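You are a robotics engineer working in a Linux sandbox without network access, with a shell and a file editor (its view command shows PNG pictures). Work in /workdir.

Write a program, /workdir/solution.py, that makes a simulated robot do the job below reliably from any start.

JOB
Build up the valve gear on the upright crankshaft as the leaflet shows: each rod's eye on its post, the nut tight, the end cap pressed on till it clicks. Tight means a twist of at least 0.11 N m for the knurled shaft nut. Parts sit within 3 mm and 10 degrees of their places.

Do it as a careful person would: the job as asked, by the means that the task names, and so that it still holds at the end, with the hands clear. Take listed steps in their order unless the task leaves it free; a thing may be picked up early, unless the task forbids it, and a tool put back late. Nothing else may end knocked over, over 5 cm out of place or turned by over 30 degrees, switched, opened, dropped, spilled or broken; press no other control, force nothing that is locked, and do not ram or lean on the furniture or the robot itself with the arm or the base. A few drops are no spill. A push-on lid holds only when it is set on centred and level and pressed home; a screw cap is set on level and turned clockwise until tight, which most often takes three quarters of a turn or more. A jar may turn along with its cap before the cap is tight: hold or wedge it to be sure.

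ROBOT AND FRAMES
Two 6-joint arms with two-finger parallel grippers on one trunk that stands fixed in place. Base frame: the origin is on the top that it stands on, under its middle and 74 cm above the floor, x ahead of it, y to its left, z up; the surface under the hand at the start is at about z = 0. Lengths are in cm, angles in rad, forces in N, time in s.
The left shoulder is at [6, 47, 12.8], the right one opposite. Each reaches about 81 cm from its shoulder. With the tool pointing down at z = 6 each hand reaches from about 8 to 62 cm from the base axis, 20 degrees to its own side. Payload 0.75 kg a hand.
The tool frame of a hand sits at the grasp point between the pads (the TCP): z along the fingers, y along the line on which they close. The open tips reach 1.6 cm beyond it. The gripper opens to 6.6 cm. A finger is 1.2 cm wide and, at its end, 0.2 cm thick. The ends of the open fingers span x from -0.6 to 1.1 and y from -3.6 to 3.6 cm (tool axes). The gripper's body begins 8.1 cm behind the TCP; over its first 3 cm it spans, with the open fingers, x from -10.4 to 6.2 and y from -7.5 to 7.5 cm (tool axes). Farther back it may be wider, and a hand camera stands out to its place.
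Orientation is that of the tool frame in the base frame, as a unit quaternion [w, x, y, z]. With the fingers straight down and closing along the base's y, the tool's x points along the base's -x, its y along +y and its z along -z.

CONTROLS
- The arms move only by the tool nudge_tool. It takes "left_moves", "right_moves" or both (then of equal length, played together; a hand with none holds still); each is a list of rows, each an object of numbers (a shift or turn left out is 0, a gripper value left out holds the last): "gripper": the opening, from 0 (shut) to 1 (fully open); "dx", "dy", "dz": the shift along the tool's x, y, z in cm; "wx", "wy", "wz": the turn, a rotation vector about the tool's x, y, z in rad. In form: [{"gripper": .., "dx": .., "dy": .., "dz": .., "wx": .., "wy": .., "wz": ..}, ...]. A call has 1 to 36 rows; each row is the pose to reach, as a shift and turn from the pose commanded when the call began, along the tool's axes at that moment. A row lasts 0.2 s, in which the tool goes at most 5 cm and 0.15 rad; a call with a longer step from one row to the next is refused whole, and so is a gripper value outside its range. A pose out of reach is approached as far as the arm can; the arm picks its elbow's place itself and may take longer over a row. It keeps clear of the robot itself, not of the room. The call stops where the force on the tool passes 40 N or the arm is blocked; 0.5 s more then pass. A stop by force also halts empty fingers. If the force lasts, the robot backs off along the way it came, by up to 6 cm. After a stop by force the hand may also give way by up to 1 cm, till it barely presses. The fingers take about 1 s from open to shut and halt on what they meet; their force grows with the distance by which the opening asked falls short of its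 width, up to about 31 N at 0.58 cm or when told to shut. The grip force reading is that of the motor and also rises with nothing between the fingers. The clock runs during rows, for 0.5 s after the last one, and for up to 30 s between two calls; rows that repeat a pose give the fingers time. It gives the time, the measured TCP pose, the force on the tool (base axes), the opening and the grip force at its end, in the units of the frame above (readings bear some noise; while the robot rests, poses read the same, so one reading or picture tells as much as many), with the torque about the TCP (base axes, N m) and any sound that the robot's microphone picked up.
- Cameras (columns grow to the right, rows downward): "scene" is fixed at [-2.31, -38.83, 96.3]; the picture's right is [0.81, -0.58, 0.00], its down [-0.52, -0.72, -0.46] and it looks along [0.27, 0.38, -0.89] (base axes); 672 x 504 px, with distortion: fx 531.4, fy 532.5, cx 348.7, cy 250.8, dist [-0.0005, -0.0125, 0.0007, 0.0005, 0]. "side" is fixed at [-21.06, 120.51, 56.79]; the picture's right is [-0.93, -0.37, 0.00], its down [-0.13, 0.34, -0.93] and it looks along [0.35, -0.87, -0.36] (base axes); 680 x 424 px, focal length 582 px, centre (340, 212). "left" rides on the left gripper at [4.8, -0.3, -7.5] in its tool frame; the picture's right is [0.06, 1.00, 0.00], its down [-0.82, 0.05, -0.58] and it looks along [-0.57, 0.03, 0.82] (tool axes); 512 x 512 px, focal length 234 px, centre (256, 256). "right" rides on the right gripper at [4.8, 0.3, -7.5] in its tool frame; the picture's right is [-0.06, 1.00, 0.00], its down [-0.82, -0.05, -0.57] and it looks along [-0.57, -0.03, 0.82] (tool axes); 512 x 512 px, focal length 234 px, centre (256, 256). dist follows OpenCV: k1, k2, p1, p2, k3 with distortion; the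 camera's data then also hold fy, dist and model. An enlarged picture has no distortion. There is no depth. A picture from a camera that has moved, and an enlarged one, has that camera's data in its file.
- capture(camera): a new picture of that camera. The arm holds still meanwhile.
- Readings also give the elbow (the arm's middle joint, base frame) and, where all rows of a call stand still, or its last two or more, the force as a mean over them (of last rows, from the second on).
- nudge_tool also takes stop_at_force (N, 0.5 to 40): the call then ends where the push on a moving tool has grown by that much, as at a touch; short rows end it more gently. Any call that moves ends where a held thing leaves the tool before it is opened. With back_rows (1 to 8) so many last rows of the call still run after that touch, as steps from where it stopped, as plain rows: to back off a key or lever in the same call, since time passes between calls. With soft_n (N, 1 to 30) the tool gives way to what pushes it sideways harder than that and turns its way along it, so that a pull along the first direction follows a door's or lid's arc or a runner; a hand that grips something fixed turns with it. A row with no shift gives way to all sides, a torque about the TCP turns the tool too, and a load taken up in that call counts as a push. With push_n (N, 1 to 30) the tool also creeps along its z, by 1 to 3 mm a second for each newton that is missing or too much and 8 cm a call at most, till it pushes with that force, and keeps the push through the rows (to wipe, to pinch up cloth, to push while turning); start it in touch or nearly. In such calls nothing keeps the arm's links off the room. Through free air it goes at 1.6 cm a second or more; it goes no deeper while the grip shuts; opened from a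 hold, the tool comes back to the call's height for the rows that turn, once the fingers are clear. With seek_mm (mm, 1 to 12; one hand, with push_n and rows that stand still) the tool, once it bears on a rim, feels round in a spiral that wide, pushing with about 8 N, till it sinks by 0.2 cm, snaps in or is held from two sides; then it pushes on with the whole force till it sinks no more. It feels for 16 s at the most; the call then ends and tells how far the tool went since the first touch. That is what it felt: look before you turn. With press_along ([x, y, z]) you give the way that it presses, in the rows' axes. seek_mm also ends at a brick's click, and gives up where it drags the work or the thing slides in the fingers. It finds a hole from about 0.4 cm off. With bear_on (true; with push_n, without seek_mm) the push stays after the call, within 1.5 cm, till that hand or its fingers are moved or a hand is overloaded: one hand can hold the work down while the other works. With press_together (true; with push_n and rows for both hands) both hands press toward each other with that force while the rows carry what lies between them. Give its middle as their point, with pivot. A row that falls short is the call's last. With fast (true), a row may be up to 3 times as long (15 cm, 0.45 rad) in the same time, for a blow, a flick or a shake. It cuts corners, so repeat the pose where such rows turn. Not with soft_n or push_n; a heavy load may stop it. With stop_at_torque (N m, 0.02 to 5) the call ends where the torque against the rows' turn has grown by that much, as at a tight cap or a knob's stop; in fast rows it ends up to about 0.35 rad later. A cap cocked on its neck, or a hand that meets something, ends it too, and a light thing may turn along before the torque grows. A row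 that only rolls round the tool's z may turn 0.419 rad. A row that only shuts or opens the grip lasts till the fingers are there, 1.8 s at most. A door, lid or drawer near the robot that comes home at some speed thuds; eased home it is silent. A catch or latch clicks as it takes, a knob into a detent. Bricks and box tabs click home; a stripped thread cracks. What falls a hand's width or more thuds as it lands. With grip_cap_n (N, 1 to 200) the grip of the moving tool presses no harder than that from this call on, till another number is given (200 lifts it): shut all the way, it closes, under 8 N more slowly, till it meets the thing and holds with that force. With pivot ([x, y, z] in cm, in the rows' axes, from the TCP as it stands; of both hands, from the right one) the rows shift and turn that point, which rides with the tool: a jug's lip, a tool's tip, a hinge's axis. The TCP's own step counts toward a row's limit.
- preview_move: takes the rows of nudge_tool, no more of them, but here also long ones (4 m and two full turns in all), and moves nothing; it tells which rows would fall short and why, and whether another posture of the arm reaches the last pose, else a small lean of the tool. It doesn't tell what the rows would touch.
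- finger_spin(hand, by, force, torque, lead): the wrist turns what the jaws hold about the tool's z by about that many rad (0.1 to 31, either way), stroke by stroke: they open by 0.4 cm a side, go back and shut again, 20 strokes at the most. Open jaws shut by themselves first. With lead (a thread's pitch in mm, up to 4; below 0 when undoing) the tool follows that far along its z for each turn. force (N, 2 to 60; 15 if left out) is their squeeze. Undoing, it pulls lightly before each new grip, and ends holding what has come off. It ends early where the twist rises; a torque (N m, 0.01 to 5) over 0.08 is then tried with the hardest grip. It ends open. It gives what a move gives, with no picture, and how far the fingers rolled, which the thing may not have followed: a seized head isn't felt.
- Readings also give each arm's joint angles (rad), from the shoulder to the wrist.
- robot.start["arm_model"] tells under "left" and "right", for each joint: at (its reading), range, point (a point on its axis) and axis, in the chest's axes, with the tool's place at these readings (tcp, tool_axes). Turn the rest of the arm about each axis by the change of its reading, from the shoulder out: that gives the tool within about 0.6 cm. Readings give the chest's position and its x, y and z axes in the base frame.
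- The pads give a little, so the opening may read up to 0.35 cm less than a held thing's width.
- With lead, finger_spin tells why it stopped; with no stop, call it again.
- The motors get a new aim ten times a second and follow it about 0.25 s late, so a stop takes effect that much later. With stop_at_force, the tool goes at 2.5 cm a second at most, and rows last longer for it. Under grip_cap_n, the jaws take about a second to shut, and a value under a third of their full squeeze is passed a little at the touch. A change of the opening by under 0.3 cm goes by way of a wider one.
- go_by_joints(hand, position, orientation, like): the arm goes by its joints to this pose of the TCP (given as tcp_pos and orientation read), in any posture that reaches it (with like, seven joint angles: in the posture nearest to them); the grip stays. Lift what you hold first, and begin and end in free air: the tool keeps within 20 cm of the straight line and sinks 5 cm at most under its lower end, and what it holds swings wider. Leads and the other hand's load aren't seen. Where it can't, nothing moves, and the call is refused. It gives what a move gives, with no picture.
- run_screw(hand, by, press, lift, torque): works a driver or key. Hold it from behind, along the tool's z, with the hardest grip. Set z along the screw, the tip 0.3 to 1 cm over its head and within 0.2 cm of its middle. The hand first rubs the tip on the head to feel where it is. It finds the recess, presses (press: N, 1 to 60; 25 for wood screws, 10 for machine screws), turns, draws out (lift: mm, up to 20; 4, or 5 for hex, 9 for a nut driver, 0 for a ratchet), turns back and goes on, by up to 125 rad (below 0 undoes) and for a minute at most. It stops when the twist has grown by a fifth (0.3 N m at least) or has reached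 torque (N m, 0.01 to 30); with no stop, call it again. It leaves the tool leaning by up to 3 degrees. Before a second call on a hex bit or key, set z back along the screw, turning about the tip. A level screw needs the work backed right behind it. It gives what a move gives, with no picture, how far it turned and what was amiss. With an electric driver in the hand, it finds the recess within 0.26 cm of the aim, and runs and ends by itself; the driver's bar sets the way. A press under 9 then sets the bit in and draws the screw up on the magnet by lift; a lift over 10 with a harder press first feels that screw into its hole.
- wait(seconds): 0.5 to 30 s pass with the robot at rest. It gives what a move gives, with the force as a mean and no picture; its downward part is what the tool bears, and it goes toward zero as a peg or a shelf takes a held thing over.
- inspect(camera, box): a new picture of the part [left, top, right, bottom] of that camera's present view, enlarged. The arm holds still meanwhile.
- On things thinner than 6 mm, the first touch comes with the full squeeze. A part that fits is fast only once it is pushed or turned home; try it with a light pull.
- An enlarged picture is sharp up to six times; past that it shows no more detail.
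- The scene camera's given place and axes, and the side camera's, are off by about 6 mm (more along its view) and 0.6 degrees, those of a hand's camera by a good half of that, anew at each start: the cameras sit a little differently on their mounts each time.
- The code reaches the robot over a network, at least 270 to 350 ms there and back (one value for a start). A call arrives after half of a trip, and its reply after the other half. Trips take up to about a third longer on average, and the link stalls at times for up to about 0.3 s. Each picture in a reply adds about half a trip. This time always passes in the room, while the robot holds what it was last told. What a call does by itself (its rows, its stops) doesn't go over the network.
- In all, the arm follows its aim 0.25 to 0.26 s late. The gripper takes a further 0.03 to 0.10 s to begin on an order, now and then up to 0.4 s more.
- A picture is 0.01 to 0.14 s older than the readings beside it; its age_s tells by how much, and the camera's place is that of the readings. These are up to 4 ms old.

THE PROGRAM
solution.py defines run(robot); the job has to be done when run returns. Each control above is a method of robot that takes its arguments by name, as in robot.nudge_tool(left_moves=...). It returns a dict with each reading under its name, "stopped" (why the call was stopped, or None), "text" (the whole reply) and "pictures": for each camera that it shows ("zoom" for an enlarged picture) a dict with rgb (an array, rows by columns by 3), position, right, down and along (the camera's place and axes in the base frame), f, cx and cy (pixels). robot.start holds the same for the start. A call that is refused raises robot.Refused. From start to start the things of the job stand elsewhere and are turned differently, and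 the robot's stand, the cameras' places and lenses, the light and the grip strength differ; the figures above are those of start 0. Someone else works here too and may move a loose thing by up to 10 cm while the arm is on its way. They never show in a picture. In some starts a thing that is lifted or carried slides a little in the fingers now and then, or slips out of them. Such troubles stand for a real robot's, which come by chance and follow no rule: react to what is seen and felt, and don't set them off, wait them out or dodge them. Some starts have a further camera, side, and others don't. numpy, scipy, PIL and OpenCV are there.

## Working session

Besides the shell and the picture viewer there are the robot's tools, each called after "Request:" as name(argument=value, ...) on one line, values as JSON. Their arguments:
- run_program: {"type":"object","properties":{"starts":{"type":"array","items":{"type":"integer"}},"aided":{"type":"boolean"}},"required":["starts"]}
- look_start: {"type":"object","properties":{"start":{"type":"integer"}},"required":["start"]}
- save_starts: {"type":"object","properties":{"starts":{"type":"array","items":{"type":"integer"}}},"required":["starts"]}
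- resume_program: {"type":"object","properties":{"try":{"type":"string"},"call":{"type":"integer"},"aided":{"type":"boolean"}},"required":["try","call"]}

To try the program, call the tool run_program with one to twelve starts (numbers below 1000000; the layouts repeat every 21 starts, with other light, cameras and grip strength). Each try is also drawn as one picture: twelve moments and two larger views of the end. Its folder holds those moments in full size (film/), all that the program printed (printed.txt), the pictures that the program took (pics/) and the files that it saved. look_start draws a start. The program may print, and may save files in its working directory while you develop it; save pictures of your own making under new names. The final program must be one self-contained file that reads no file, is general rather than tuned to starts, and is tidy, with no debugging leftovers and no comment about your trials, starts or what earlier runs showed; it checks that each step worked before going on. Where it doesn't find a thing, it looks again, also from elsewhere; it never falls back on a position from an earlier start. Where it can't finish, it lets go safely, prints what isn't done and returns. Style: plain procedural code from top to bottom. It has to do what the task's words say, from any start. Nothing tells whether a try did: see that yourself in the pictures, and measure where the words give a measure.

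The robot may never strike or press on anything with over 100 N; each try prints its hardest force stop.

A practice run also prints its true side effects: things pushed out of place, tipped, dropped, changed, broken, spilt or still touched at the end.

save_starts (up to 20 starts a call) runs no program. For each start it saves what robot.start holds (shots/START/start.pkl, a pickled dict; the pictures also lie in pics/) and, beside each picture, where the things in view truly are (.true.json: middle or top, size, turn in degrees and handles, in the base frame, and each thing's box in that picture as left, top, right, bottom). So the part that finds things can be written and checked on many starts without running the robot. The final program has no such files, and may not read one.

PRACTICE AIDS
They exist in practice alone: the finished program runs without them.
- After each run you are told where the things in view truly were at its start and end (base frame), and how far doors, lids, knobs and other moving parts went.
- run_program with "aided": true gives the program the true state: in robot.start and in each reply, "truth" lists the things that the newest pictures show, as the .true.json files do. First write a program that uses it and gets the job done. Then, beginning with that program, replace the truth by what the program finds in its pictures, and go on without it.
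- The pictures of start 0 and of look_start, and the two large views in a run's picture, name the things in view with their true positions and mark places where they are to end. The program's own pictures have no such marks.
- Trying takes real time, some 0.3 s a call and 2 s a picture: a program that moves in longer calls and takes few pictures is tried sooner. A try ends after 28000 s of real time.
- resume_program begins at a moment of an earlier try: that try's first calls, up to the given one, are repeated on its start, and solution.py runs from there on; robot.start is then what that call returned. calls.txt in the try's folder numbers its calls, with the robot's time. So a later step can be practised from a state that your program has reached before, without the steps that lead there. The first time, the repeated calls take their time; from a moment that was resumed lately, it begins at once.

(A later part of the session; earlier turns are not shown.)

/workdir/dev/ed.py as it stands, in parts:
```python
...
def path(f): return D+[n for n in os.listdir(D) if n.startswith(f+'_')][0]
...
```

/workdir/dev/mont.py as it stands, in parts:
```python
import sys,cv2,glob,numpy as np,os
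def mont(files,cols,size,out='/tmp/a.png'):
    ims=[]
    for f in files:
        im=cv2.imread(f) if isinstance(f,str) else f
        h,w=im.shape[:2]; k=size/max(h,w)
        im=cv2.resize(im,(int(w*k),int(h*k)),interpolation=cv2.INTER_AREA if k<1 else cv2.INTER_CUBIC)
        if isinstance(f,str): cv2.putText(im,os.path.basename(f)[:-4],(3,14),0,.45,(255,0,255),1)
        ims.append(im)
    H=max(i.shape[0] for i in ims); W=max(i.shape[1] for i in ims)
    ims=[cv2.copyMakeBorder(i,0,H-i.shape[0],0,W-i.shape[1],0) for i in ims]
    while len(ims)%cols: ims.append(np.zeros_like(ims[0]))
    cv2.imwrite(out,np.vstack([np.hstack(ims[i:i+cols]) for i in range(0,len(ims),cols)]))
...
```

Request:
run_program(starts=[88,90,91,93,94,96,98,99,100,101,102,118])

```text
start 88: the program ran to its end; ended at 982 s after 527 calls; force stops 0; side effects: none; picture: runs/034_start88/film.png
truly, at the start (base frame, cm): bronze bearing bush middle [20.4, 33.0, 0.6], turned -95.0 degrees; bright eccentric sheave middle [18.9, 14.9, 0.6], turned -32.0 degrees; bronze strap rod middle [28.0, 28.7, 0.9], turned -90.0 degrees; black eccentric sheave middle [48.4, 15.9, 0.6], turned 18.0 degrees; bronze strap rod middle [35.0, 28.7, 0.9], turned -90.0 degrees; flanged steel collar middle [31.7, -20.0, 1.0], turned -63.0 degrees; brass pump sheave middle [20.1, -17.6, 0.6], turned -63.0 degrees; green pump rod middle [42.0, 29.4, 0.9], turned -90.0 degrees; flanged steel collar middle [31.9, -28.4, 1.0], turned 26.0 degrees; solid flywheel middle [20.5, -29.6, 0.7], turned 119.0 degrees; black drive coupling middle [43.9, -5.7, 0.5], turned -120.0 degrees; knurled shaft nut middle [42.6, -11.3, 0.6], turned 68.0 degrees; domed end cap middle [13.3, -14.4, 0.8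], turned -123.0 degrees; crankshaft stand middle [30.5, -0.5, 9.8], turned -90.0 degrees; shallow red tray middle [35.0, 25.5, 0.7], turned -90.0 degrees; shallow grey tray middle [35.1, -26.5, 0.7], turned -90.0 degrees
truly, at the end (base frame, cm): bronze bearing bush middle [29.0, -0.5, 8.6], turned -157.0 degrees; bright eccentric sheave middle [29.0, -0.1, 9.8], turned -91.0 degrees; bronze strap rod middle [29.0, 2.9, 9.9], turned 90.0 degrees; black eccentric sheave middle [29.0, -0.9, 11.0], turned -90.0 degrees; bronze strap rod middle [29.0, -4.0, 11.1], turned -90.0 degrees; flanged steel collar middle [29.0, -0.5, 12.2], turned -46.0 degrees; brass pump sheave middle [29.4, -0.5, 13.3], turned -91.0 degrees; green pump rod middle [31.7, -0.5, 13.4], turned 0.0 degrees; flanged steel collar middle [29.0, -0.5, 14.5], turned 54.0 degrees; solid flywheel middle [29.0, -0.5, 15.7], turned -91.0 degrees; black drive coupling middle [29.0, -0.5, 16.9], turned -90.0 degrees; knurled shaft nut middle [29.0, -0.5, 18.1], turned 36.0 degrees; domed end cap middle [29.0, -0.5, 19.7], turned -148.0 degrees; blue sock middle [40.0, 47.0, 0.3], its own corners (two of the hem, then the upper outer ends) [[21.9, 51.3, 0.6], [39.3, 38.5, 0.2], [59.4, 48.4, 0.3], [55.6, 55.0, 0.6]], the middle of its top edge [37.2, 48.1, 0.2], 100% lying open; shallow grey tray middle [35.1, -26.5, 0.7], turned -90.0 degrees; shallow red tray middle [35.0, 25.5, 0.7], turned -90.0 degrees

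start 90: the program ran to its end; ended at 1183 s after 610 calls; force stops 0; side effects: none; picture: runs/034_start90/film.png
truly, at the start (base frame, cm): bronze bearing bush middle [20.7, 32.9, 0.6], turned -97.0 degrees; bright eccentric sheave middle [30.5, 22.6, 1.0], turned -15.0 degrees; bronze strap rod middle [45.5, 4.6, 0.5], turned -113.0 degrees; black eccentric sheave middle [19.0, 26.6, 0.6], turned 92.0 degrees; bronze strap rod middle [15.3, 14.5, 0.5], turned -101.0 degrees; flanged steel collar middle [32.5, -18.0, 1.0], turned 2.0 degrees; brass pump sheave middle [18.6, 1.1, 0.6], turned -176.0 degrees; green pump rod middle [37.7, 36.7, 0.9], turned -131.0 degrees; flanged steel collar middle [42.5, -39.3, 0.6], turned -104.0 degrees; solid flywheel middle [11.5, -28.2, 0.7], turned 19.0 degrees; black drive coupling middle [28.0, -23.8, 0.9], turned -91.0 degrees; knurled shaft nut middle [40.6, -4.9, 0.6], turned 40.0 degrees; domed end cap middle [38.7, -27.1, 1.2], turned 75.0 degrees; shallow grey tray middle [35.0, -21.5, 0.7], turned -90.0 degrees; crankshaft stand middle [30.5, 4.5, 9.8], turned -90.0 degrees; shallow red tray middle [35.0, 30.5, 0.7], turned -90.0 degrees
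truly, at the end (base frame, cm): bronze bearing bush middle [29.0, 4.5, 8.6], turned -170.0 degrees; bright eccentric sheave middle [29.0, 4.9, 9.8], turned -91.0 degrees; bronze strap rod middle [29.0, 1.1, 11.1], turned -90.0 degrees; black eccentric sheave middle [29.0, 4.1, 11.0], turned -90.0 degrees; bronze strap rod middle [29.0, 7.9, 9.9], turned 90.0 degrees; flanged steel collar middle [29.0, 4.5, 14.5], turned -132.0 degrees; brass pump sheave middle [29.4, 4.5, 13.3], turned -92.0 degrees; green pump rod middle [31.7, 4.5, 13.4], turned 0.0 degrees; flanged steel collar middle [29.0, 4.5, 12.2], turned -166.0 degrees; solid flywheel middle [29.0, 4.5, 15.7], turned -89.0 degrees; black drive coupling middle [29.0, 4.5, 16.9], turned -90.0 degrees; knurled shaft nut middle [29.0, 4.5, 18.1], turned 114.0 degrees; domed end cap middle [29.0, 4.5, 19.7], turned -161.0 degrees; shallow red tray middle [35.0, 30.5, 0.7], turned -90.0 degrees; yellow duster middle [56.2, 37.5, 1.9], its own corners [[65.4, 43.7, 1.5], [64.6, 33.0, 0.3], [45.4, 31.5, 0.6], [60.3, 47.5, 1.5]], 30% lying open; blue sock middle [40.0, 52.0, 0.3], its own corners (two of the hem, then the upper outer ends) [[21.9, 56.3, 0.6], [39.3, 43.5, 0.2], [59.4, 53.4, 0.3], [55.6, 60.0, 0.6]], the middle of its top edge [37.2, 53.1, 0.2], 100% lying open

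start 91: the program ran to its end; ended at 1204 s after 612 calls; force stops 0; side effects: none; picture: runs/034_start91/film.png
truly, at the start (base frame, cm): bronze bearing bush middle [15.2, 5.2, 0.6], turned 35.0 degrees; bright eccentric sheave middle [45.3, 11.4, 0.6], turned -48.0 degrees; bronze strap rod middle [12.4, 15.9, 0.5], turned -171.0 degrees; black eccentric sheave middle [38.3, 27.4, 1.0], turned 85.0 degrees; bronze strap rod middle [29.6, 36.4, 0.9], turned -110.0 degrees; flanged steel collar middle [35.5, -11.4, 1.0], turned 145.0 degrees; brass pump sheave middle [45.2, 1.5, 0.6], turned -148.0 degrees; green pump rod middle [42.0, 39.4, 0.9], turned -90.0 degrees; flanged steel collar middle [42.5, -33.3, 0.6], turned -110.0 degrees; solid flywheel middle [29.4, -25.3, 1.1], turned -7.0 degrees; black drive coupling middle [25.9, -33.2, 0.5], turned -138.0 degrees; knurled shaft nut middle [12.4, -2.1, 0.6], turned 135.0 degrees; domed end cap middle [39.3, -23.2, 1.2], turned 151.0 degrees; crankshaft stand middle [30.5, 9.5, 9.8], turned -90.0 degrees; shallow grey tray middle [35.0, -16.5, 0.7], turned -90.0 degrees; shallow red tray middle [35.0, 35.5, 0.7], turned -90.0 degrees
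truly, at the end (base frame, cm): bronze bearing bush middle [29.0, 9.5, 8.6], turned 100.0 degrees; bright eccentric sheave middle [29.0, 9.9, 9.8], turned -90.0 degrees; bronze strap rod middle [29.0, 6.0, 11.1], turned -90.0 degrees; black eccentric sheave middle [29.0, 9.1, 11.0], turned -89.0 degrees; bronze strap rod middle [29.0, 13.0, 9.9], turned 90.0 degrees; flanged steel collar middle [29.0, 9.5, 14.5], turned -90.0 degrees; brass pump sheave middle [29.4, 9.5, 13.3], turned -91.0 degrees; green pump rod middle [31.7, 9.5, 13.4], turned 0.0 degrees; flanged steel collar middle [29.0, 9.5, 12.2], turned 172.0 degrees; solid flywheel middle [29.0, 9.5, 15.7], turned -90.0 degrees; black drive coupling middle [29.0, 9.5, 16.9], turned -90.0 degrees; knurled shaft nut middle [29.0, 9.5, 18.1], turned 124.0 degrees; domed end cap middle [29.0, 9.5, 19.7], turned 99.0 degrees; shallow red tray middle [35.0, 35.5, 0.7], turned -90.0 degrees; yellow duster middle [56.2, 42.4, 1.9], its own corners [[65.4, 48.7, 1.5], [64.7, 38.0, 0.3], [45.4, 36.5, 0.6], [60.3, 52.4, 1.5]], 30% lying open; blue sock middle [40.0, 56.9, 0.3], its own corners (two of the hem, then the upper outer ends) [[21.9, 61.3, 0.6], [39.4, 48.5, 0.2], [59.4, 58.4, 0.3], [55.7, 65.0, 0.6]], the middle of its top edge [37.2, 58.1, 0.2], 100% lying open

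start 93: the program ran to its end; ended at 999 s after 559 calls; force stops 0; side effects: none; picture: runs/034_start93/film.png
truly, at the start (base frame, cm): bronze bearing bush middle [19.6, 22.8, 0.6], turned 132.0 degrees; bright eccentric sheave middle [8.4, 34.3, 0.6], turned -97.0 degrees; bronze strap rod middle [28.0, 38.7, 0.9], turned -90.0 degrees; black eccentric sheave middle [55.3, 15.6, 0.6], turned -175.0 degrees; bronze strap rod middle [35.0, 38.7, 0.9], turned -90.0 degrees; flanged steel collar middle [17.9, 8.2, 0.6], turned -51.0 degrees; brass pump sheave middle [47.7, 2.9, 0.6], turned 15.0 degrees; green pump rod middle [42.0, 39.4, 0.9], turned -90.0 degrees; flanged steel collar middle [45.4, 15.2, 0.6], turned -40.0 degrees; solid flywheel middle [41.6, -12.7, 1.1], turned 92.0 degrees; black drive coupling middle [11.3, -2.0, 0.5], turned -180.0 degrees; knurled shaft nut middle [34.8, -12.6, 1.0], turned -155.0 degrees; domed end cap middle [9.6, -23.2, 0.8], turned 63.0 degrees; shallow grey tray middle [35.0, -16.5, 0.7], turned -90.0 degrees; crankshaft stand middle [30.5, 9.5, 9.8], turned -90.0 degrees; shallow red tray middle [35.0, 35.5, 0.7], turned -90.0 degrees
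truly, at the end (base frame, cm): bronze bearing bush middle [29.0, 9.5, 8.6], turned 153.0 degrees; bronze strap rod middle [29.0, 12.9, 9.9], turned 90.0 degrees; black eccentric sheave middle [29.0, 9.1, 11.0], turned -90.0 degrees; bronze strap rod middle [29.0, 6.0, 11.1], turned -90.0 degrees; flanged steel collar middle [29.0, 9.5, 12.2], turned -30.0 degrees; brass pump sheave middle [29.4, 9.5, 13.3], turned -89.0 degrees; green pump rod middle [31.7, 9.5, 13.4], turned 0.0 degrees; flanged steel collar middle [29.0, 9.5, 14.5], turned -72.0 degrees; solid flywheel middle [29.0, 9.5, 15.7], turned -91.0 degrees; black drive coupling middle [29.0, 9.5, 16.9], turned -90.0 degrees; knurled shaft nut middle [29.0, 9.5, 18.1], turned -121.0 degrees; domed end cap middle [29.0, 9.5, 19.7], turned 105.0 degrees; shallow red tray middle [35.0, 35.5, 0.7], turned -90.0 degrees; yellow duster middle [56.2, 42.4, 1.9], its own corners [[65.4, 48.7, 1.5], [64.7, 38.0, 0.3], [45.4, 36.5, 0.6], [60.3, 52.4, 1.5]], 30% lying open; blue sock middle [40.0, 56.9, 0.3], its own corners (two of the hem, then the upper outer ends) [[21.9, 61.3, 0.6], [39.4, 48.5, 0.2], [59.4, 58.4, 0.3], [55.7, 65.0, 0.6]], the middle of its top edge [37.2, 58.1, 0.2], 100% lying open; shallow grey tray middle [35.0, -16.5, 0.7], turned -90.0 degrees

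start 94: the program ran to its end; ended at 1030 s after 577 calls; force stops 0; side effects: none; picture: runs/034_start94/film.png
truly, at the start (base frame, cm): bronze bearing bush middle [39.7, 23.6, 1.0], turned -35.0 degrees; bright eccentric sheave middle [42.4, 13.6, 1.1], turned 6.0 degrees; bronze strap rod middle [34.3, 14.8, 0.9], turned 57.0 degrees; black eccentric sheave middle [37.3, 5.7, 1.0], turned -40.0 degrees; bronze strap rod middle [13.0, 5.8, 0.5], turned -68.0 degrees; flanged steel collar middle [39.6, -30.3, 1.0], turned -92.0 degrees; brass pump sheave middle [19.0, -5.6, 0.6], turned -66.0 degrees; green pump rod middle [14.4, 22.0, 0.5], turned 157.0 degrees; flanged steel collar middle [34.2, -30.7, 1.0], turned 91.0 degrees; solid flywheel middle [7.5, -23.6, 0.7], turned -36.0 degrees; black drive coupling middle [44.9, -12.3, 0.5], turned 96.0 degrees; knurled shaft nut middle [41.6, -36.2, 1.0], turned -153.0 degrees; domed end cap middle [20.5, -21.1, 0.8], turned 82.0 degrees; valve gear leaflet middle [60.2, -27.8, 13.3], turned -85.0 degrees; shallow grey tray middle [35.3, -37.6, 0.7], turned -88.0 degrees; crankshaft stand middle [30.5, -10.5, 9.8], turned -90.0 degrees
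truly, at the end (base frame, cm): bright eccentric sheave middle [29.0, -10.1, 9.8], turned -90.0 degrees; bronze strap rod middle [29.0, -13.9, 11.1], turned -90.0 degrees; black eccentric sheave middle [29.0, -10.9, 11.0], turned -90.0 degrees; bronze strap rod middle [29.0, -7.1, 9.9], turned 90.0 degrees; flanged steel collar middle [29.0, -10.5, 12.2], turned -30.0 degrees; brass pump sheave middle [29.4, -10.5, 13.3], turned -91.0 degrees; green pump rod middle [31.7, -10.5, 13.4], turned 0.0 degrees; flanged steel collar middle [29.0, -10.5, 14.5], turned 119.0 degrees; solid flywheel middle [29.0, -10.5, 15.7], turned -91.0 degrees; black drive coupling middle [29.0, -10.5, 16.9], turned -90.0 degrees; knurled shaft nut middle [29.0, -10.5, 18.1], turned -28.0 degrees; domed end cap middle [29.0, -10.5, 19.7], turned 60.0 degrees; blue sock middle [40.0, 36.9, 0.3], its own corners (two of the hem, then the upper outer ends) [[21.9, 41.3, 0.6], [39.4, 28.5, 0.2], [59.4, 38.4, 0.3], [55.7, 45.0, 0.6]], the middle of its top edge [37.2, 38.1, 0.2], 100% lying open; shallow grey tray middle [35.3, -37.6, 0.7], turned -88.0 degrees; valve gear leaflet middle [60.2, -27.8, 13.3], turned -85.0 degrees; blue sock middle [40.0, 48.6, 0.3], its own corners (two of the hem, then the upper outer ends) [[21.9, 53.0, 0.6], [39.4, 40.2, 0.2], [59.4, 50.1, 0.3], [55.7, 56.7, 0.6]], the middle of its top edge [37.2, 49.8, 0.2], 100% lying open

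start 96: the program ran to its end; ended at 1330 s after 685 calls; force stops 0; side effects: none; picture: runs/034_start96/film.png
truly, at the start (base frame, cm): bronze bearing bush middle [40.7, 19.0, 0.6], turned 166.0 degrees; bright eccentric sheave middle [17.1, 23.7, 0.6], turned 32.0 degrees; bronze strap rod middle [28.0, 38.7, 0.9], turned -90.0 degrees; black eccentric sheave middle [38.7, 45.0, 1.1], turned 110.0 degrees; bronze strap rod middle [37.0, 37.2, 0.9], turned -19.0 degrees; flanged steel collar middle [33.6, -13.6, 1.0], turned 63.0 degrees; brass pump sheave middle [42.0, 12.1, 0.6], turned 3.0 degrees; green pump rod middle [54.1, 18.9, 0.5], turned -175.0 degrees; flanged steel collar middle [11.0, -2.2, 0.6], turned -112.0 degrees; solid flywheel middle [42.7, -0.5, 0.7], turned 94.0 degrees; black drive coupling middle [41.3, -26.4, 0.9], turned -117.0 degrees; knurled shaft nut middle [22.2, -23.8, 0.6], turned 22.0 degrees; domed end cap middle [29.4, -18.4, 1.2], turned 11.0 degrees; shallow grey tray middle [35.0, -16.5, 0.7], turned -90.0 degrees; shallow red tray middle [35.0, 35.5, 0.7], turned -90.0 degrees; crankshaft stand middle [30.5, 9.5, 9.8], turned -90.0 degrees
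truly, at the end (base frame, cm): bronze bearing bush middle [29.0, 9.5, 8.6], turned 160.0 degrees; bright eccentric sheave middle [29.0, 9.9, 9.8], turned -90.0 degrees; bronze strap rod middle [29.0, 12.9, 9.9], turned 90.0 degrees; black eccentric sheave middle [29.0, 9.1, 11.0], turned -91.0 degrees; bronze strap rod middle [29.0, 6.0, 11.1], turned -90.0 degrees; flanged steel collar middle [29.0, 9.5, 12.2], turned 32.0 degrees; brass pump sheave middle [29.4, 9.5, 13.3], turned -90.0 degrees; green pump rod middle [31.8, 9.5, 13.4], turned 0.0 degrees; flanged steel collar middle [29.0, 9.5, 14.5], turned -111.0 degrees; solid flywheel middle [29.0, 9.5, 15.7], turned -88.0 degrees; black drive coupling middle [29.0, 9.5, 16.9], turned -90.0 degrees; knurled shaft nut middle [29.0, 9.5, 18.1], turned 120.0 degrees; domed end cap middle [29.0, 9.5, 19.7], turned 97.0 degrees; shallow red tray middle [35.0, 35.5, 0.7], turned -90.0 degrees; yellow duster middle [56.2, 42.5, 1.9], its own corners [[65.4, 48.7, 1.5], [64.6, 38.0, 0.3], [45.4, 36.5, 0.6], [60.3, 52.5, 1.5]], 30% lying open; blue sock middle [40.0, 57.0, 0.3], its own corners (two of the hem, then the upper outer ends) [[21.9, 61.3, 0.6], [39.3, 48.5, 0.2], [59.4, 58.4, 0.3], [55.6, 65.0, 0.6]], the middle of its top edge [37.2, 58.1, 0.2], 100% lying open

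start 98: the program ran to its end; ended at 1109 s after 590 calls; force stops 0; side effects: none; picture: runs/034_start98/film.png
truly, at the start (base frame, cm): bronze bearing bush middle [45.2, -4.0, 0.6], turned 8.0 degrees; bright eccentric sheave middle [37.2, 18.2, 1.0], turned 83.0 degrees; bronze strap rod middle [16.2, 25.1, 0.5], turned -172.0 degrees; black eccentric sheave middle [10.0, 13.7, 0.6], turned 156.0 degrees; bronze strap rod middle [35.0, 28.7, 0.9], turned -90.0 degrees; flanged steel collar middle [10.1, -21.8, 0.6], turned -116.0 degrees; brass pump sheave middle [46.8, 2.6, 0.6], turned -126.0 degrees; green pump rod middle [42.0, 29.4, 0.9], turned -90.0 degrees; flanged steel collar middle [31.1, -17.0, 1.0], turned -123.0 degrees; solid flywheel middle [14.3, 0.7, 0.7], turned 47.0 degrees; black drive coupling middle [9.4, -35.3, 0.5], turned 68.0 degrees; knurled shaft nut middle [37.8, -17.8, 1.0], turned -84.0 degrees; domed end cap middle [39.4, -10.1, 0.8], turned -174.0 degrees; crankshaft stand middle [30.5, -0.5, 9.8], turned -90.0 degrees; shallow grey tray middle [36.3, -25.7, 0.7], turned -89.0 degrees; shallow red tray middle [35.0, 25.5, 0.7], turned -90.0 degrees
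truly, at the end (base frame, cm): bronze bearing bush middle [29.0, -0.5, 8.6], turned -35.0 degrees; bright eccentric sheave middle [29.0, -0.1, 9.8], turned -90.0 degrees; bronze strap rod middle [29.0, -3.9, 11.1], turned -90.0 degrees; black eccentric sheave middle [29.0, -0.9, 11.0], turned -90.0 degrees; bronze strap rod middle [29.0, 3.0, 9.9], turned 90.0 degrees; brass pump sheave middle [29.4, -0.5, 13.3], turned -90.0 degrees; green pump rod middle [31.8, -0.5, 13.4], turned 0.0 degrees; flanged steel collar middle [29.0, -0.5, 12.2], turned -121.0 degrees; solid flywheel middle [29.0, -0.4, 15.7], turned -91.0 degrees; black drive coupling middle [29.0, -0.5, 16.9], turned -90.0 degrees; knurled shaft nut middle [29.0, -0.5, 18.1], turned -138.0 degrees; domed end cap middle [29.0, -0.5, 19.7], turned -86.0 degrees; blue sock middle [40.0, 47.0, 0.3], its own corners (two of the hem, then the upper outer ends) [[21.9, 51.3, 0.6], [39.3, 38.5, 0.2], [59.4, 48.4, 0.3], [55.6, 55.0, 0.6]], the middle of its top edge [37.2, 48.1, 0.2], 100% lying open; shallow grey tray middle [36.3, -25.7, 0.7], turned -89.0 degrees; shallow red tray middle [35.1, 25.5, 0.7], turned -90.0 degrees; yellow duster middle [56.2, 32.5, 1.9], its own corners [[65.4, 38.7, 1.5], [64.6, 28.0, 0.3], [45.4, 26.4, 0.5], [60.3, 42.5, 1.5]], 30% lying open

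start 99: the program ran to its end; ended at 1050 s after 570 calls; force stops 0; side effects: none; picture: runs/034_start99/film.png
truly, at the start (base frame, cm): bronze bearing bush middle [41.5, 10.1, 0.6], turned 9.0 degrees; bright eccentric sheave middle [32.2, 25.7, 1.0], turned -135.0 degrees; bronze strap rod middle [11.3, 13.9, 0.5], turned -128.0 degrees; black eccentric sheave middle [38.8, 27.0, 1.0], turned 158.0 degrees; bronze strap rod middle [29.5, 36.2, 0.9], turned -134.0 degrees; flanged steel collar middle [47.4, 13.5, 0.6], turned -28.0 degrees; brass pump sheave middle [42.5, -26.2, 1.0], turned -14.0 degrees; green pump rod middle [42.0, 39.4, 0.9], turned -90.0 degrees; flanged steel collar middle [38.0, -11.5, 1.0], turned -25.0 degrees; solid flywheel middle [43.2, -1.1, 0.7], turned 179.0 degrees; black drive coupling middle [10.5, -8.8, 0.5], turned 65.0 degrees; knurled shaft nut middle [43.8, -10.3, 1.0], turned 162.0 degrees; domed end cap middle [29.1, -6.8, 1.2], turned -62.0 degrees; crankshaft stand middle [30.5, 9.5, 9.8], turned -90.0 degrees; shallow grey tray middle [35.1, -17.7, 0.7], turned -90.0 degrees; shallow red tray middle [35.0, 35.5, 0.7], turned -90.0 degrees
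truly, at the end (base frame, cm): bronze bearing bush middle [29.0, 9.5, 8.6], turned -9.0 degrees; bright eccentric sheave middle [29.0, 9.9, 9.8], turned -89.0 degrees; bronze strap rod middle [29.0, 6.1, 11.1], turned -90.0 degrees; black eccentric sheave middle [29.0, 9.1, 11.0], turned -91.0 degrees; bronze strap rod middle [29.0, 12.9, 9.9], turned 90.0 degrees; flanged steel collar middle [29.0, 9.5, 12.2], turned -102.0 degrees; brass pump sheave middle [29.4, 9.5, 13.3], turned -90.0 degrees; green pump rod middle [31.8, 9.5, 13.4], turned 0.0 degrees; flanged steel collar middle [29.0, 9.5, 14.5], turned 141.0 degrees; solid flywheel middle [29.0, 9.5, 15.7], turned -94.0 degrees; black drive coupling middle [29.0, 9.5, 16.9], turned -91.0 degrees; knurled shaft nut middle [29.0, 9.5, 18.1], turned 103.0 degrees; domed end cap middle [29.0, 9.5, 19.7], turned 163.0 degrees; shallow red tray middle [35.0, 35.5, 0.7], turned -90.0 degrees; yellow duster middle [56.2, 42.5, 1.9], its own corners [[65.4, 48.7, 1.5], [64.6, 38.0, 0.3], [45.4, 36.5, 0.6], [60.3, 52.5, 1.5]], 30% lying open; blue sock middle [40.0, 57.0, 0.3], its own corners (two of the hem, then the upper outer ends) [[21.9, 61.3, 0.6], [39.3, 48.5, 0.2], [59.4, 58.4, 0.3], [55.6, 65.0, 0.6]], the middle of its top edge [37.2, 58.1, 0.2], 100% lying open

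start 100: the program ran to its end; ended at 1094 s after 593 calls; force stops 0; side effects: none; picture: runs/034_start100/film.png
truly, at the start (base frame, cm): bronze bearing bush middle [51.0, 21.0, 0.6], turned -13.0 degrees; bright eccentric sheave middle [38.1, 28.5, 1.0], turned -144.0 degrees; bronze strap rod middle [28.0, 38.7, 0.9], turned -90.0 degrees; black eccentric sheave middle [45.7, 5.9, 0.6], turned 102.0 degrees; bronze strap rod middle [37.5, 38.3, 0.9], turned -33.0 degrees; flanged steel collar middle [29.8, -9.7, 1.0], turned -154.0 degrees; brass pump sheave middle [42.6, -10.9, 1.0], turned 137.0 degrees; green pump rod middle [59.4, 23.2, 0.5], turned 3.0 degrees; flanged steel collar middle [34.0, -37.0, 0.6], turned -85.0 degrees; solid flywheel middle [21.2, -15.8, 0.7], turned -86.0 degrees; black drive coupling middle [38.6, -22.7, 0.9], turned 128.0 degrees; knurled shaft nut middle [17.6, -5.1, 0.6], turned 113.0 degrees; domed end cap middle [45.6, 10.6, 0.8], turned -120.0 degrees; crankshaft stand middle [30.5, 9.5, 9.8], turned -90.0 degrees; shallow grey tray middle [35.6, -16.6, 0.7], turned -88.0 degrees; shallow red tray middle [35.0, 35.5, 0.7], turned -90.0 degrees
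truly, at the end (base frame, cm): bronze bearing bush middle [29.0, 9.5, 8.6], turned -21.0 degrees; bright eccentric sheave middle [29.0, 9.9, 9.8], turned -89.0 degrees; bronze strap rod middle [29.0, 12.9, 9.9], turned 90.0 degrees; black eccentric sheave middle [29.0, 9.1, 11.0], turned -89.0 degrees; bronze strap rod middle [29.0, 6.1, 11.1], turned -90.0 degrees; flanged steel collar middle [29.0, 9.5, 14.5], turned 7.0 degrees; brass pump sheave middle [29.4, 9.5, 13.3], turned -90.0 degrees; green pump rod middle [31.7, 9.5, 13.4], turned 0.0 degrees; flanged steel collar middle [29.0, 9.5, 12.2], turned -113.0 degrees; solid flywheel middle [29.0, 9.5, 15.7], turned -90.0 degrees; black drive coupling middle [29.0, 9.5, 16.9], turned -90.0 degrees; knurled shaft nut middle [29.0, 9.5, 18.1], turned 157.0 degrees; domed end cap middle [29.0, 9.5, 19.7], turned -100.0 degrees; shallow red tray middle [35.0, 35.5, 0.7], turned -90.0 degrees; yellow duster middle [56.2, 42.5, 1.9], its own corners [[65.4, 48.7, 1.5], [64.6, 38.0, 0.3], [45.4, 36.5, 0.6], [60.3, 52.5, 1.5]], 30% lying open; blue sock middle [40.0, 57.0, 0.3], its own corners (two of the hem, then the upper outer ends) [[21.9, 61.3, 0.6], [39.3, 48.5, 0.2], [59.4, 58.4, 0.3], [55.6, 65.0, 0.6]], the middle of its top edge [37.2, 58.1, 0.2], 100% lying open

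start 101: the program ran to its end; ended at 1106 s after 581 calls; force stops 0; side effects: none; picture: runs/034_start101/film.png
truly, at the start (base frame, cm): bronze bearing bush middle [40.9, 16.9, 0.6], turned -74.0 degrees; bright eccentric sheave middle [18.8, 17.1, 0.6], turned 90.0 degrees; bronze strap rod middle [24.7, 37.5, 0.9], turned -88.0 degrees; black eccentric sheave middle [45.5, 0.4, 0.6], turned -129.0 degrees; bronze strap rod middle [33.9, 38.7, 0.9], turned 75.0 degrees; flanged steel collar middle [45.3, 7.2, 0.6], turned -102.0 degrees; brass pump sheave middle [13.9, -3.6, 0.6], turned 94.0 degrees; green pump rod middle [58.5, 22.4, 0.5], turned 30.0 degrees; flanged steel collar middle [13.5, -22.7, 0.6], turned 162.0 degrees; solid flywheel middle [31.8, -32.0, 0.7], turned -90.0 degrees; black drive coupling middle [16.4, 9.0, 0.5], turned 153.0 degrees; knurled shaft nut middle [27.0, -14.2, 1.0], turned -80.0 degrees; domed end cap middle [19.9, 0.7, 0.8], turned 48.0 degrees; crankshaft stand middle [30.5, 9.5, 9.8], turned -90.0 degrees; shallow grey tray middle [35.0, -16.5, 0.7], turned -90.0 degrees; valve gear leaflet middle [61.3, -7.3, 13.3], turned -90.0 degrees
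truly, at the end (base frame, cm): bronze bearing bush middle [29.0, 9.5, 8.6], turned -67.0 degrees; bright eccentric sheave middle [29.0, 9.9, 9.8], turned -92.0 degrees; bronze strap rod middle [29.0, 12.9, 9.9], turned 90.0 degrees; black eccentric sheave middle [29.0, 9.1, 11.0], turned -90.0 degrees; bronze strap rod middle [29.0, 6.1, 11.1], turned -90.0 degrees; flanged steel collar middle [29.0, 9.5, 12.2], turned -115.0 degrees; brass pump sheave middle [29.4, 9.5, 13.3], turned -90.0 degrees; green pump rod middle [31.7, 9.5, 13.4], turned 0.0 degrees; flanged steel collar middle [29.0, 9.5, 14.5], turned -33.0 degrees; solid flywheel middle [29.0, 9.5, 15.7], turned -90.0 degrees; black drive coupling middle [29.0, 9.5, 16.9], turned -90.0 degrees; knurled shaft nut middle [29.0, 9.5, 18.1], turned 56.0 degrees; domed end cap middle [29.0, 9.5, 19.7], turned 165.0 degrees; shallow red tray middle [31.8, 34.6, 0.7], turned -88.0 degrees; yellow duster middle [56.2, 42.4, 1.9], its own corners [[65.4, 48.7, 1.5], [64.7, 38.0, 0.3], [45.4, 36.5, 0.5], [60.3, 52.5, 1.5]], 30% lying open; blue sock middle [40.0, 56.9, 0.3], its own corners (two of the hem, then the upper outer ends) [[21.9, 61.3, 0.6], [39.4, 48.5, 0.2], [59.4, 58.4, 0.3], [55.7, 65.0, 0.6]], the middle of its top edge [37.2, 58.1, 0.2], 100% lying open

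start 102: the program ran to its end; ended at 1082 s after 586 calls; force stops 0; side effects: none; picture: runs/034_start102/film.png
truly, at the start (base frame, cm): bronze bearing bush middle [43.0, 18.5, 0.6], turned -178.0 degrees; bright eccentric sheave middle [43.5, 3.5, 0.6], turned -157.0 degrees; bronze strap rod middle [57.8, 21.7, 0.5], turned 10.0 degrees; black eccentric sheave middle [46.4, 10.3, 0.6], turned -54.0 degrees; bronze strap rod middle [26.7, 38.9, 0.9], turned -58.0 degrees; flanged steel collar middle [42.7, -24.7, 1.0], turned 26.0 degrees; brass pump sheave middle [19.4, 2.8, 0.6], turned 78.0 degrees; green pump rod middle [39.5, 38.2, 0.9], turned -94.0 degrees; flanged steel collar middle [33.1, -16.9, 1.0], turned -118.0 degrees; solid flywheel middle [36.7, -36.5, 0.7], turned -105.0 degrees; black drive coupling middle [32.4, -26.4, 0.9], turned 16.0 degrees; knurled shaft nut middle [18.1, -25.9, 0.6], turned -76.0 degrees; domed end cap middle [47.0, -1.4, 0.8], turned -42.0 degrees; crankshaft stand middle [30.5, 9.5, 9.8], turned -90.0 degrees; shallow grey tray middle [35.0, -16.5, 0.7], turned -90.0 degrees; shallow red tray middle [32.3, 34.8, 0.7], turned -94.0 degrees
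truly, at the end (base frame, cm): bronze bearing bush middle [29.0, 9.5, 8.6], turned -152.0 degrees; bright eccentric sheave middle [29.0, 9.9, 9.8], turned -87.0 degrees; bronze strap rod middle [29.1, 6.1, 11.1], turned -90.0 degrees; bronze strap rod middle [29.0, 12.9, 9.9], turned 90.0 degrees; flanged steel collar middle [29.0, 9.5, 12.2], turned 6.0 degrees; brass pump sheave middle [29.4, 9.5, 13.3], turned -91.0 degrees; green pump rod middle [31.8, 9.5, 13.4], turned 0.0 degrees; solid flywheel middle [29.0, 9.5, 15.7], turned -89.0 degrees; black drive coupling middle [29.0, 9.5, 16.9], turned -90.0 degrees; knurled shaft nut middle [29.0, 9.5, 18.1], turned -133.0 degrees; domed end cap middle [29.0, 9.5, 19.7], turned 72.0 degrees; shallow red tray middle [32.3, 34.8, 0.7], turned -94.0 degrees; yellow duster middle [56.2, 42.5, 1.9], its own corners [[65.4, 48.7, 1.5], [64.6, 38.0, 0.3], [45.4, 36.5, 0.5], [60.3, 52.5, 1.5]], 30% lying open; blue sock middle [40.0, 57.0, 0.3], its own corners (two of the hem, then the upper outer ends) [[21.9, 61.3, 0.6], [39.3, 48.5, 0.2], [59.4, 58.4, 0.3], [55.6, 65.0, 0.6]], the middle of its top edge [37.2, 58.1, 0.2], 100% lying open; shallow grey tray middle [35.0, -16.5, 0.7], turned -90.0 degrees; crankshaft stand middle [30.5, 9.5, 9.8], turned -90.0 degrees

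start 118: the program ran to its end; ended at 1176 s after 620 calls; force stops 0; side effects: none; picture: runs/034_start118/film.png
truly, at the start (base frame, cm): bronze bearing bush middle [55.1, 18.9, 0.6], turned -55.0 degrees; bright eccentric sheave middle [21.2, 43.2, 0.6], turned 11.0 degrees; bronze strap rod middle [19.3, 33.5, 0.5], turned -88.0 degrees; black eccentric sheave middle [34.7, 25.6, 1.0], turned 2.0 degrees; bronze strap rod middle [35.0, 38.7, 0.9], turned -90.0 degrees; flanged steel collar middle [43.8, -0.1, 0.6], turned -117.0 degrees; brass pump sheave middle [40.2, -32.4, 0.6], turned 70.0 degrees; green pump rod middle [44.1, 10.7, 0.5], turned 71.0 degrees; flanged steel collar middle [28.2, -17.9, 1.0], turned 85.0 degrees; solid flywheel middle [40.8, -17.3, 1.1], turned -90.0 degrees; black drive coupling middle [43.7, -26.4, 0.9], turned 128.0 degrees; knurled shaft nut middle [19.9, -35.5, 0.6], turned -23.0 degrees; domed end cap middle [38.2, -26.9, 1.2], turned 26.0 degrees; crankshaft stand middle [30.5, 9.5, 9.8], turned -90.0 degrees; shallow grey tray middle [35.0, -16.5, 0.7], turned -90.0 degrees; valve gear leaflet middle [61.2, -12.6, 13.3], turned -88.0 degrees
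truly, at the end (base frame, cm): bright eccentric sheave middle [29.0, 9.9, 9.8], turned -90.0 degrees; bronze strap rod middle [29.0, 6.1, 11.1], turned -90.0 degrees; black eccentric sheave middle [29.0, 9.1, 11.0], turned -89.0 degrees; bronze strap rod middle [29.0, 12.9, 9.9], turned 90.0 degrees; flanged steel collar middle [29.0, 9.5, 12.2], turned -135.0 degrees; brass pump sheave middle [29.4, 9.5, 13.3], turned -90.0 degrees; green pump rod middle [31.8, 9.5, 13.4], turned 0.0 degrees; flanged steel collar middle [29.0, 9.5, 14.5], turned -71.0 degrees; solid flywheel middle [29.0, 9.5, 15.7], turned -90.0 degrees; black drive coupling middle [29.0, 9.5, 16.9], turned -90.0 degrees; knurled shaft nut middle [29.0, 9.5, 18.1], turned 84.0 degrees; domed end cap middle [29.0, 9.5, 19.7], turned 165.0 degrees; shallow red tray middle [35.0, 35.5, 0.7], turned -90.0 degrees; yellow duster middle [56.2, 42.4, 1.9], its own corners [[65.4, 48.7, 1.5], [64.7, 38.0, 0.3], [45.4, 36.4, 0.6], [60.3, 52.4, 1.5]], 30% lying open; blue sock middle [40.0, 56.9, 0.3], its own corners (two of the hem, then the upper outer ends) [[21.9, 61.3, 0.6], [39.4, 48.5, 0.2], [59.4, 58.4, 0.3], [55.7, 65.0, 0.6]], the middle of its top edge [37.2, 58.1, 0.2], 100% lying open; shallow grey tray middle [35.0, -16.5, 0.7], turned -90.0 degrees
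```

```bash
cd /workdir; cmp solution.py dev/clean_034.py && cmp solution.py runs/034_start88/solution.py && echo same; wc -c runs/034_*/printed.txt; ls runs/034_start102/film; ls runs/034_start102/pics | tail -4
python3 - <<'E'
import cv2,glob,os,numpy as np
rows=[]
for s in (88,90,91,93,94,96,98,99,100,101,102,118):
    im=cv2.imread(f'/workdir/runs/034_start{s}/film.png'); h,w=im.shape[:2]
    fs=sorted(glob.glob(f'/workdir/runs/034_start{s}/pics/*.png'),key=lambda f:int(os.path.basename(f).split('_')[0]))
    a=cv2.resize(im[600:,:640],(400,250)); b=cv2.resize(cv2.imread(fs[-1]),(250,250))
    t=np.hstack([a,b]); cv2.putText(t,str(s),(4,22),0,.8,(0,255,255),2); rows.append(t)
cv2.imwrite('/tmp/a.png',np.vstack([np.hstack(rows[i:i+3]) for i in range(0,12,3)]))
E
```

```text
same
0 runs/034_start100/printed.txt
0 runs/034_start101/printed.txt
0 runs/034_start102/printed.txt
0 runs/034_start118/printed.txt
0 runs/034_start88/printed.txt
0 runs/034_start90/printed.txt
0 runs/034_start91/printed.txt
0 runs/034_start93/printed.txt
0 runs/034_start94/printed.txt
0 runs/034_start96/printed.txt
0 runs/034_start98/printed.txt
0 runs/034_start99/printed.txt
0 total
00_0s.png
01_35s.png
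02_88s.png
03_129s.png
04_185s.png
05_261s.png
06_362s.png
07_503s.png
08_693s.png
09_811s.png
10_950s.png
11_1082s.png
631_left.json
631_left.png
640_zoom.json
640_zoom.png
```

View /tmp/a.png

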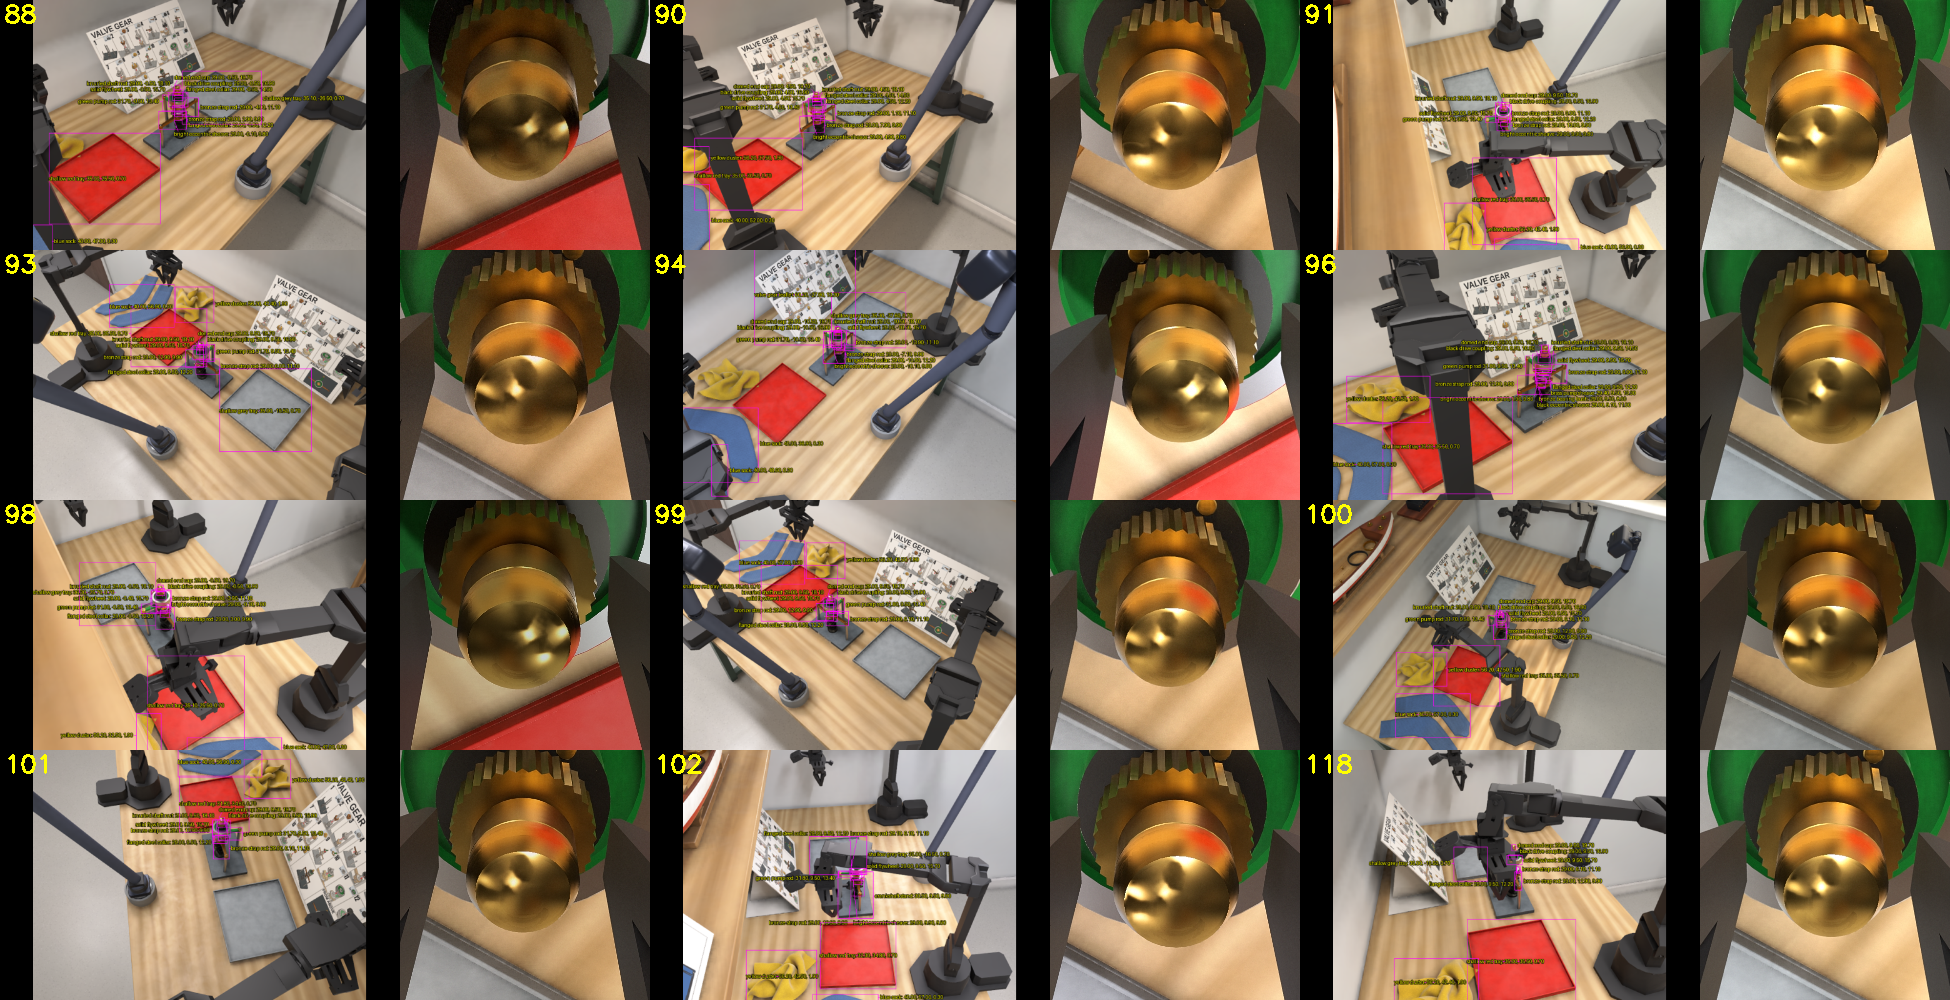

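```bash
cd /workdir && cmp solution.py dev/clean_034.py && echo same && python3 -c "import ast;ast.parse(open('solution.py').read());print('parses')" && wc -l solution.py && grep -nE "open\(|pickle|imwrite|imread|np\.load|np\.save|truth" solution.py; echo checked
```

```text
same
parses
2188 solution.py
checked
```

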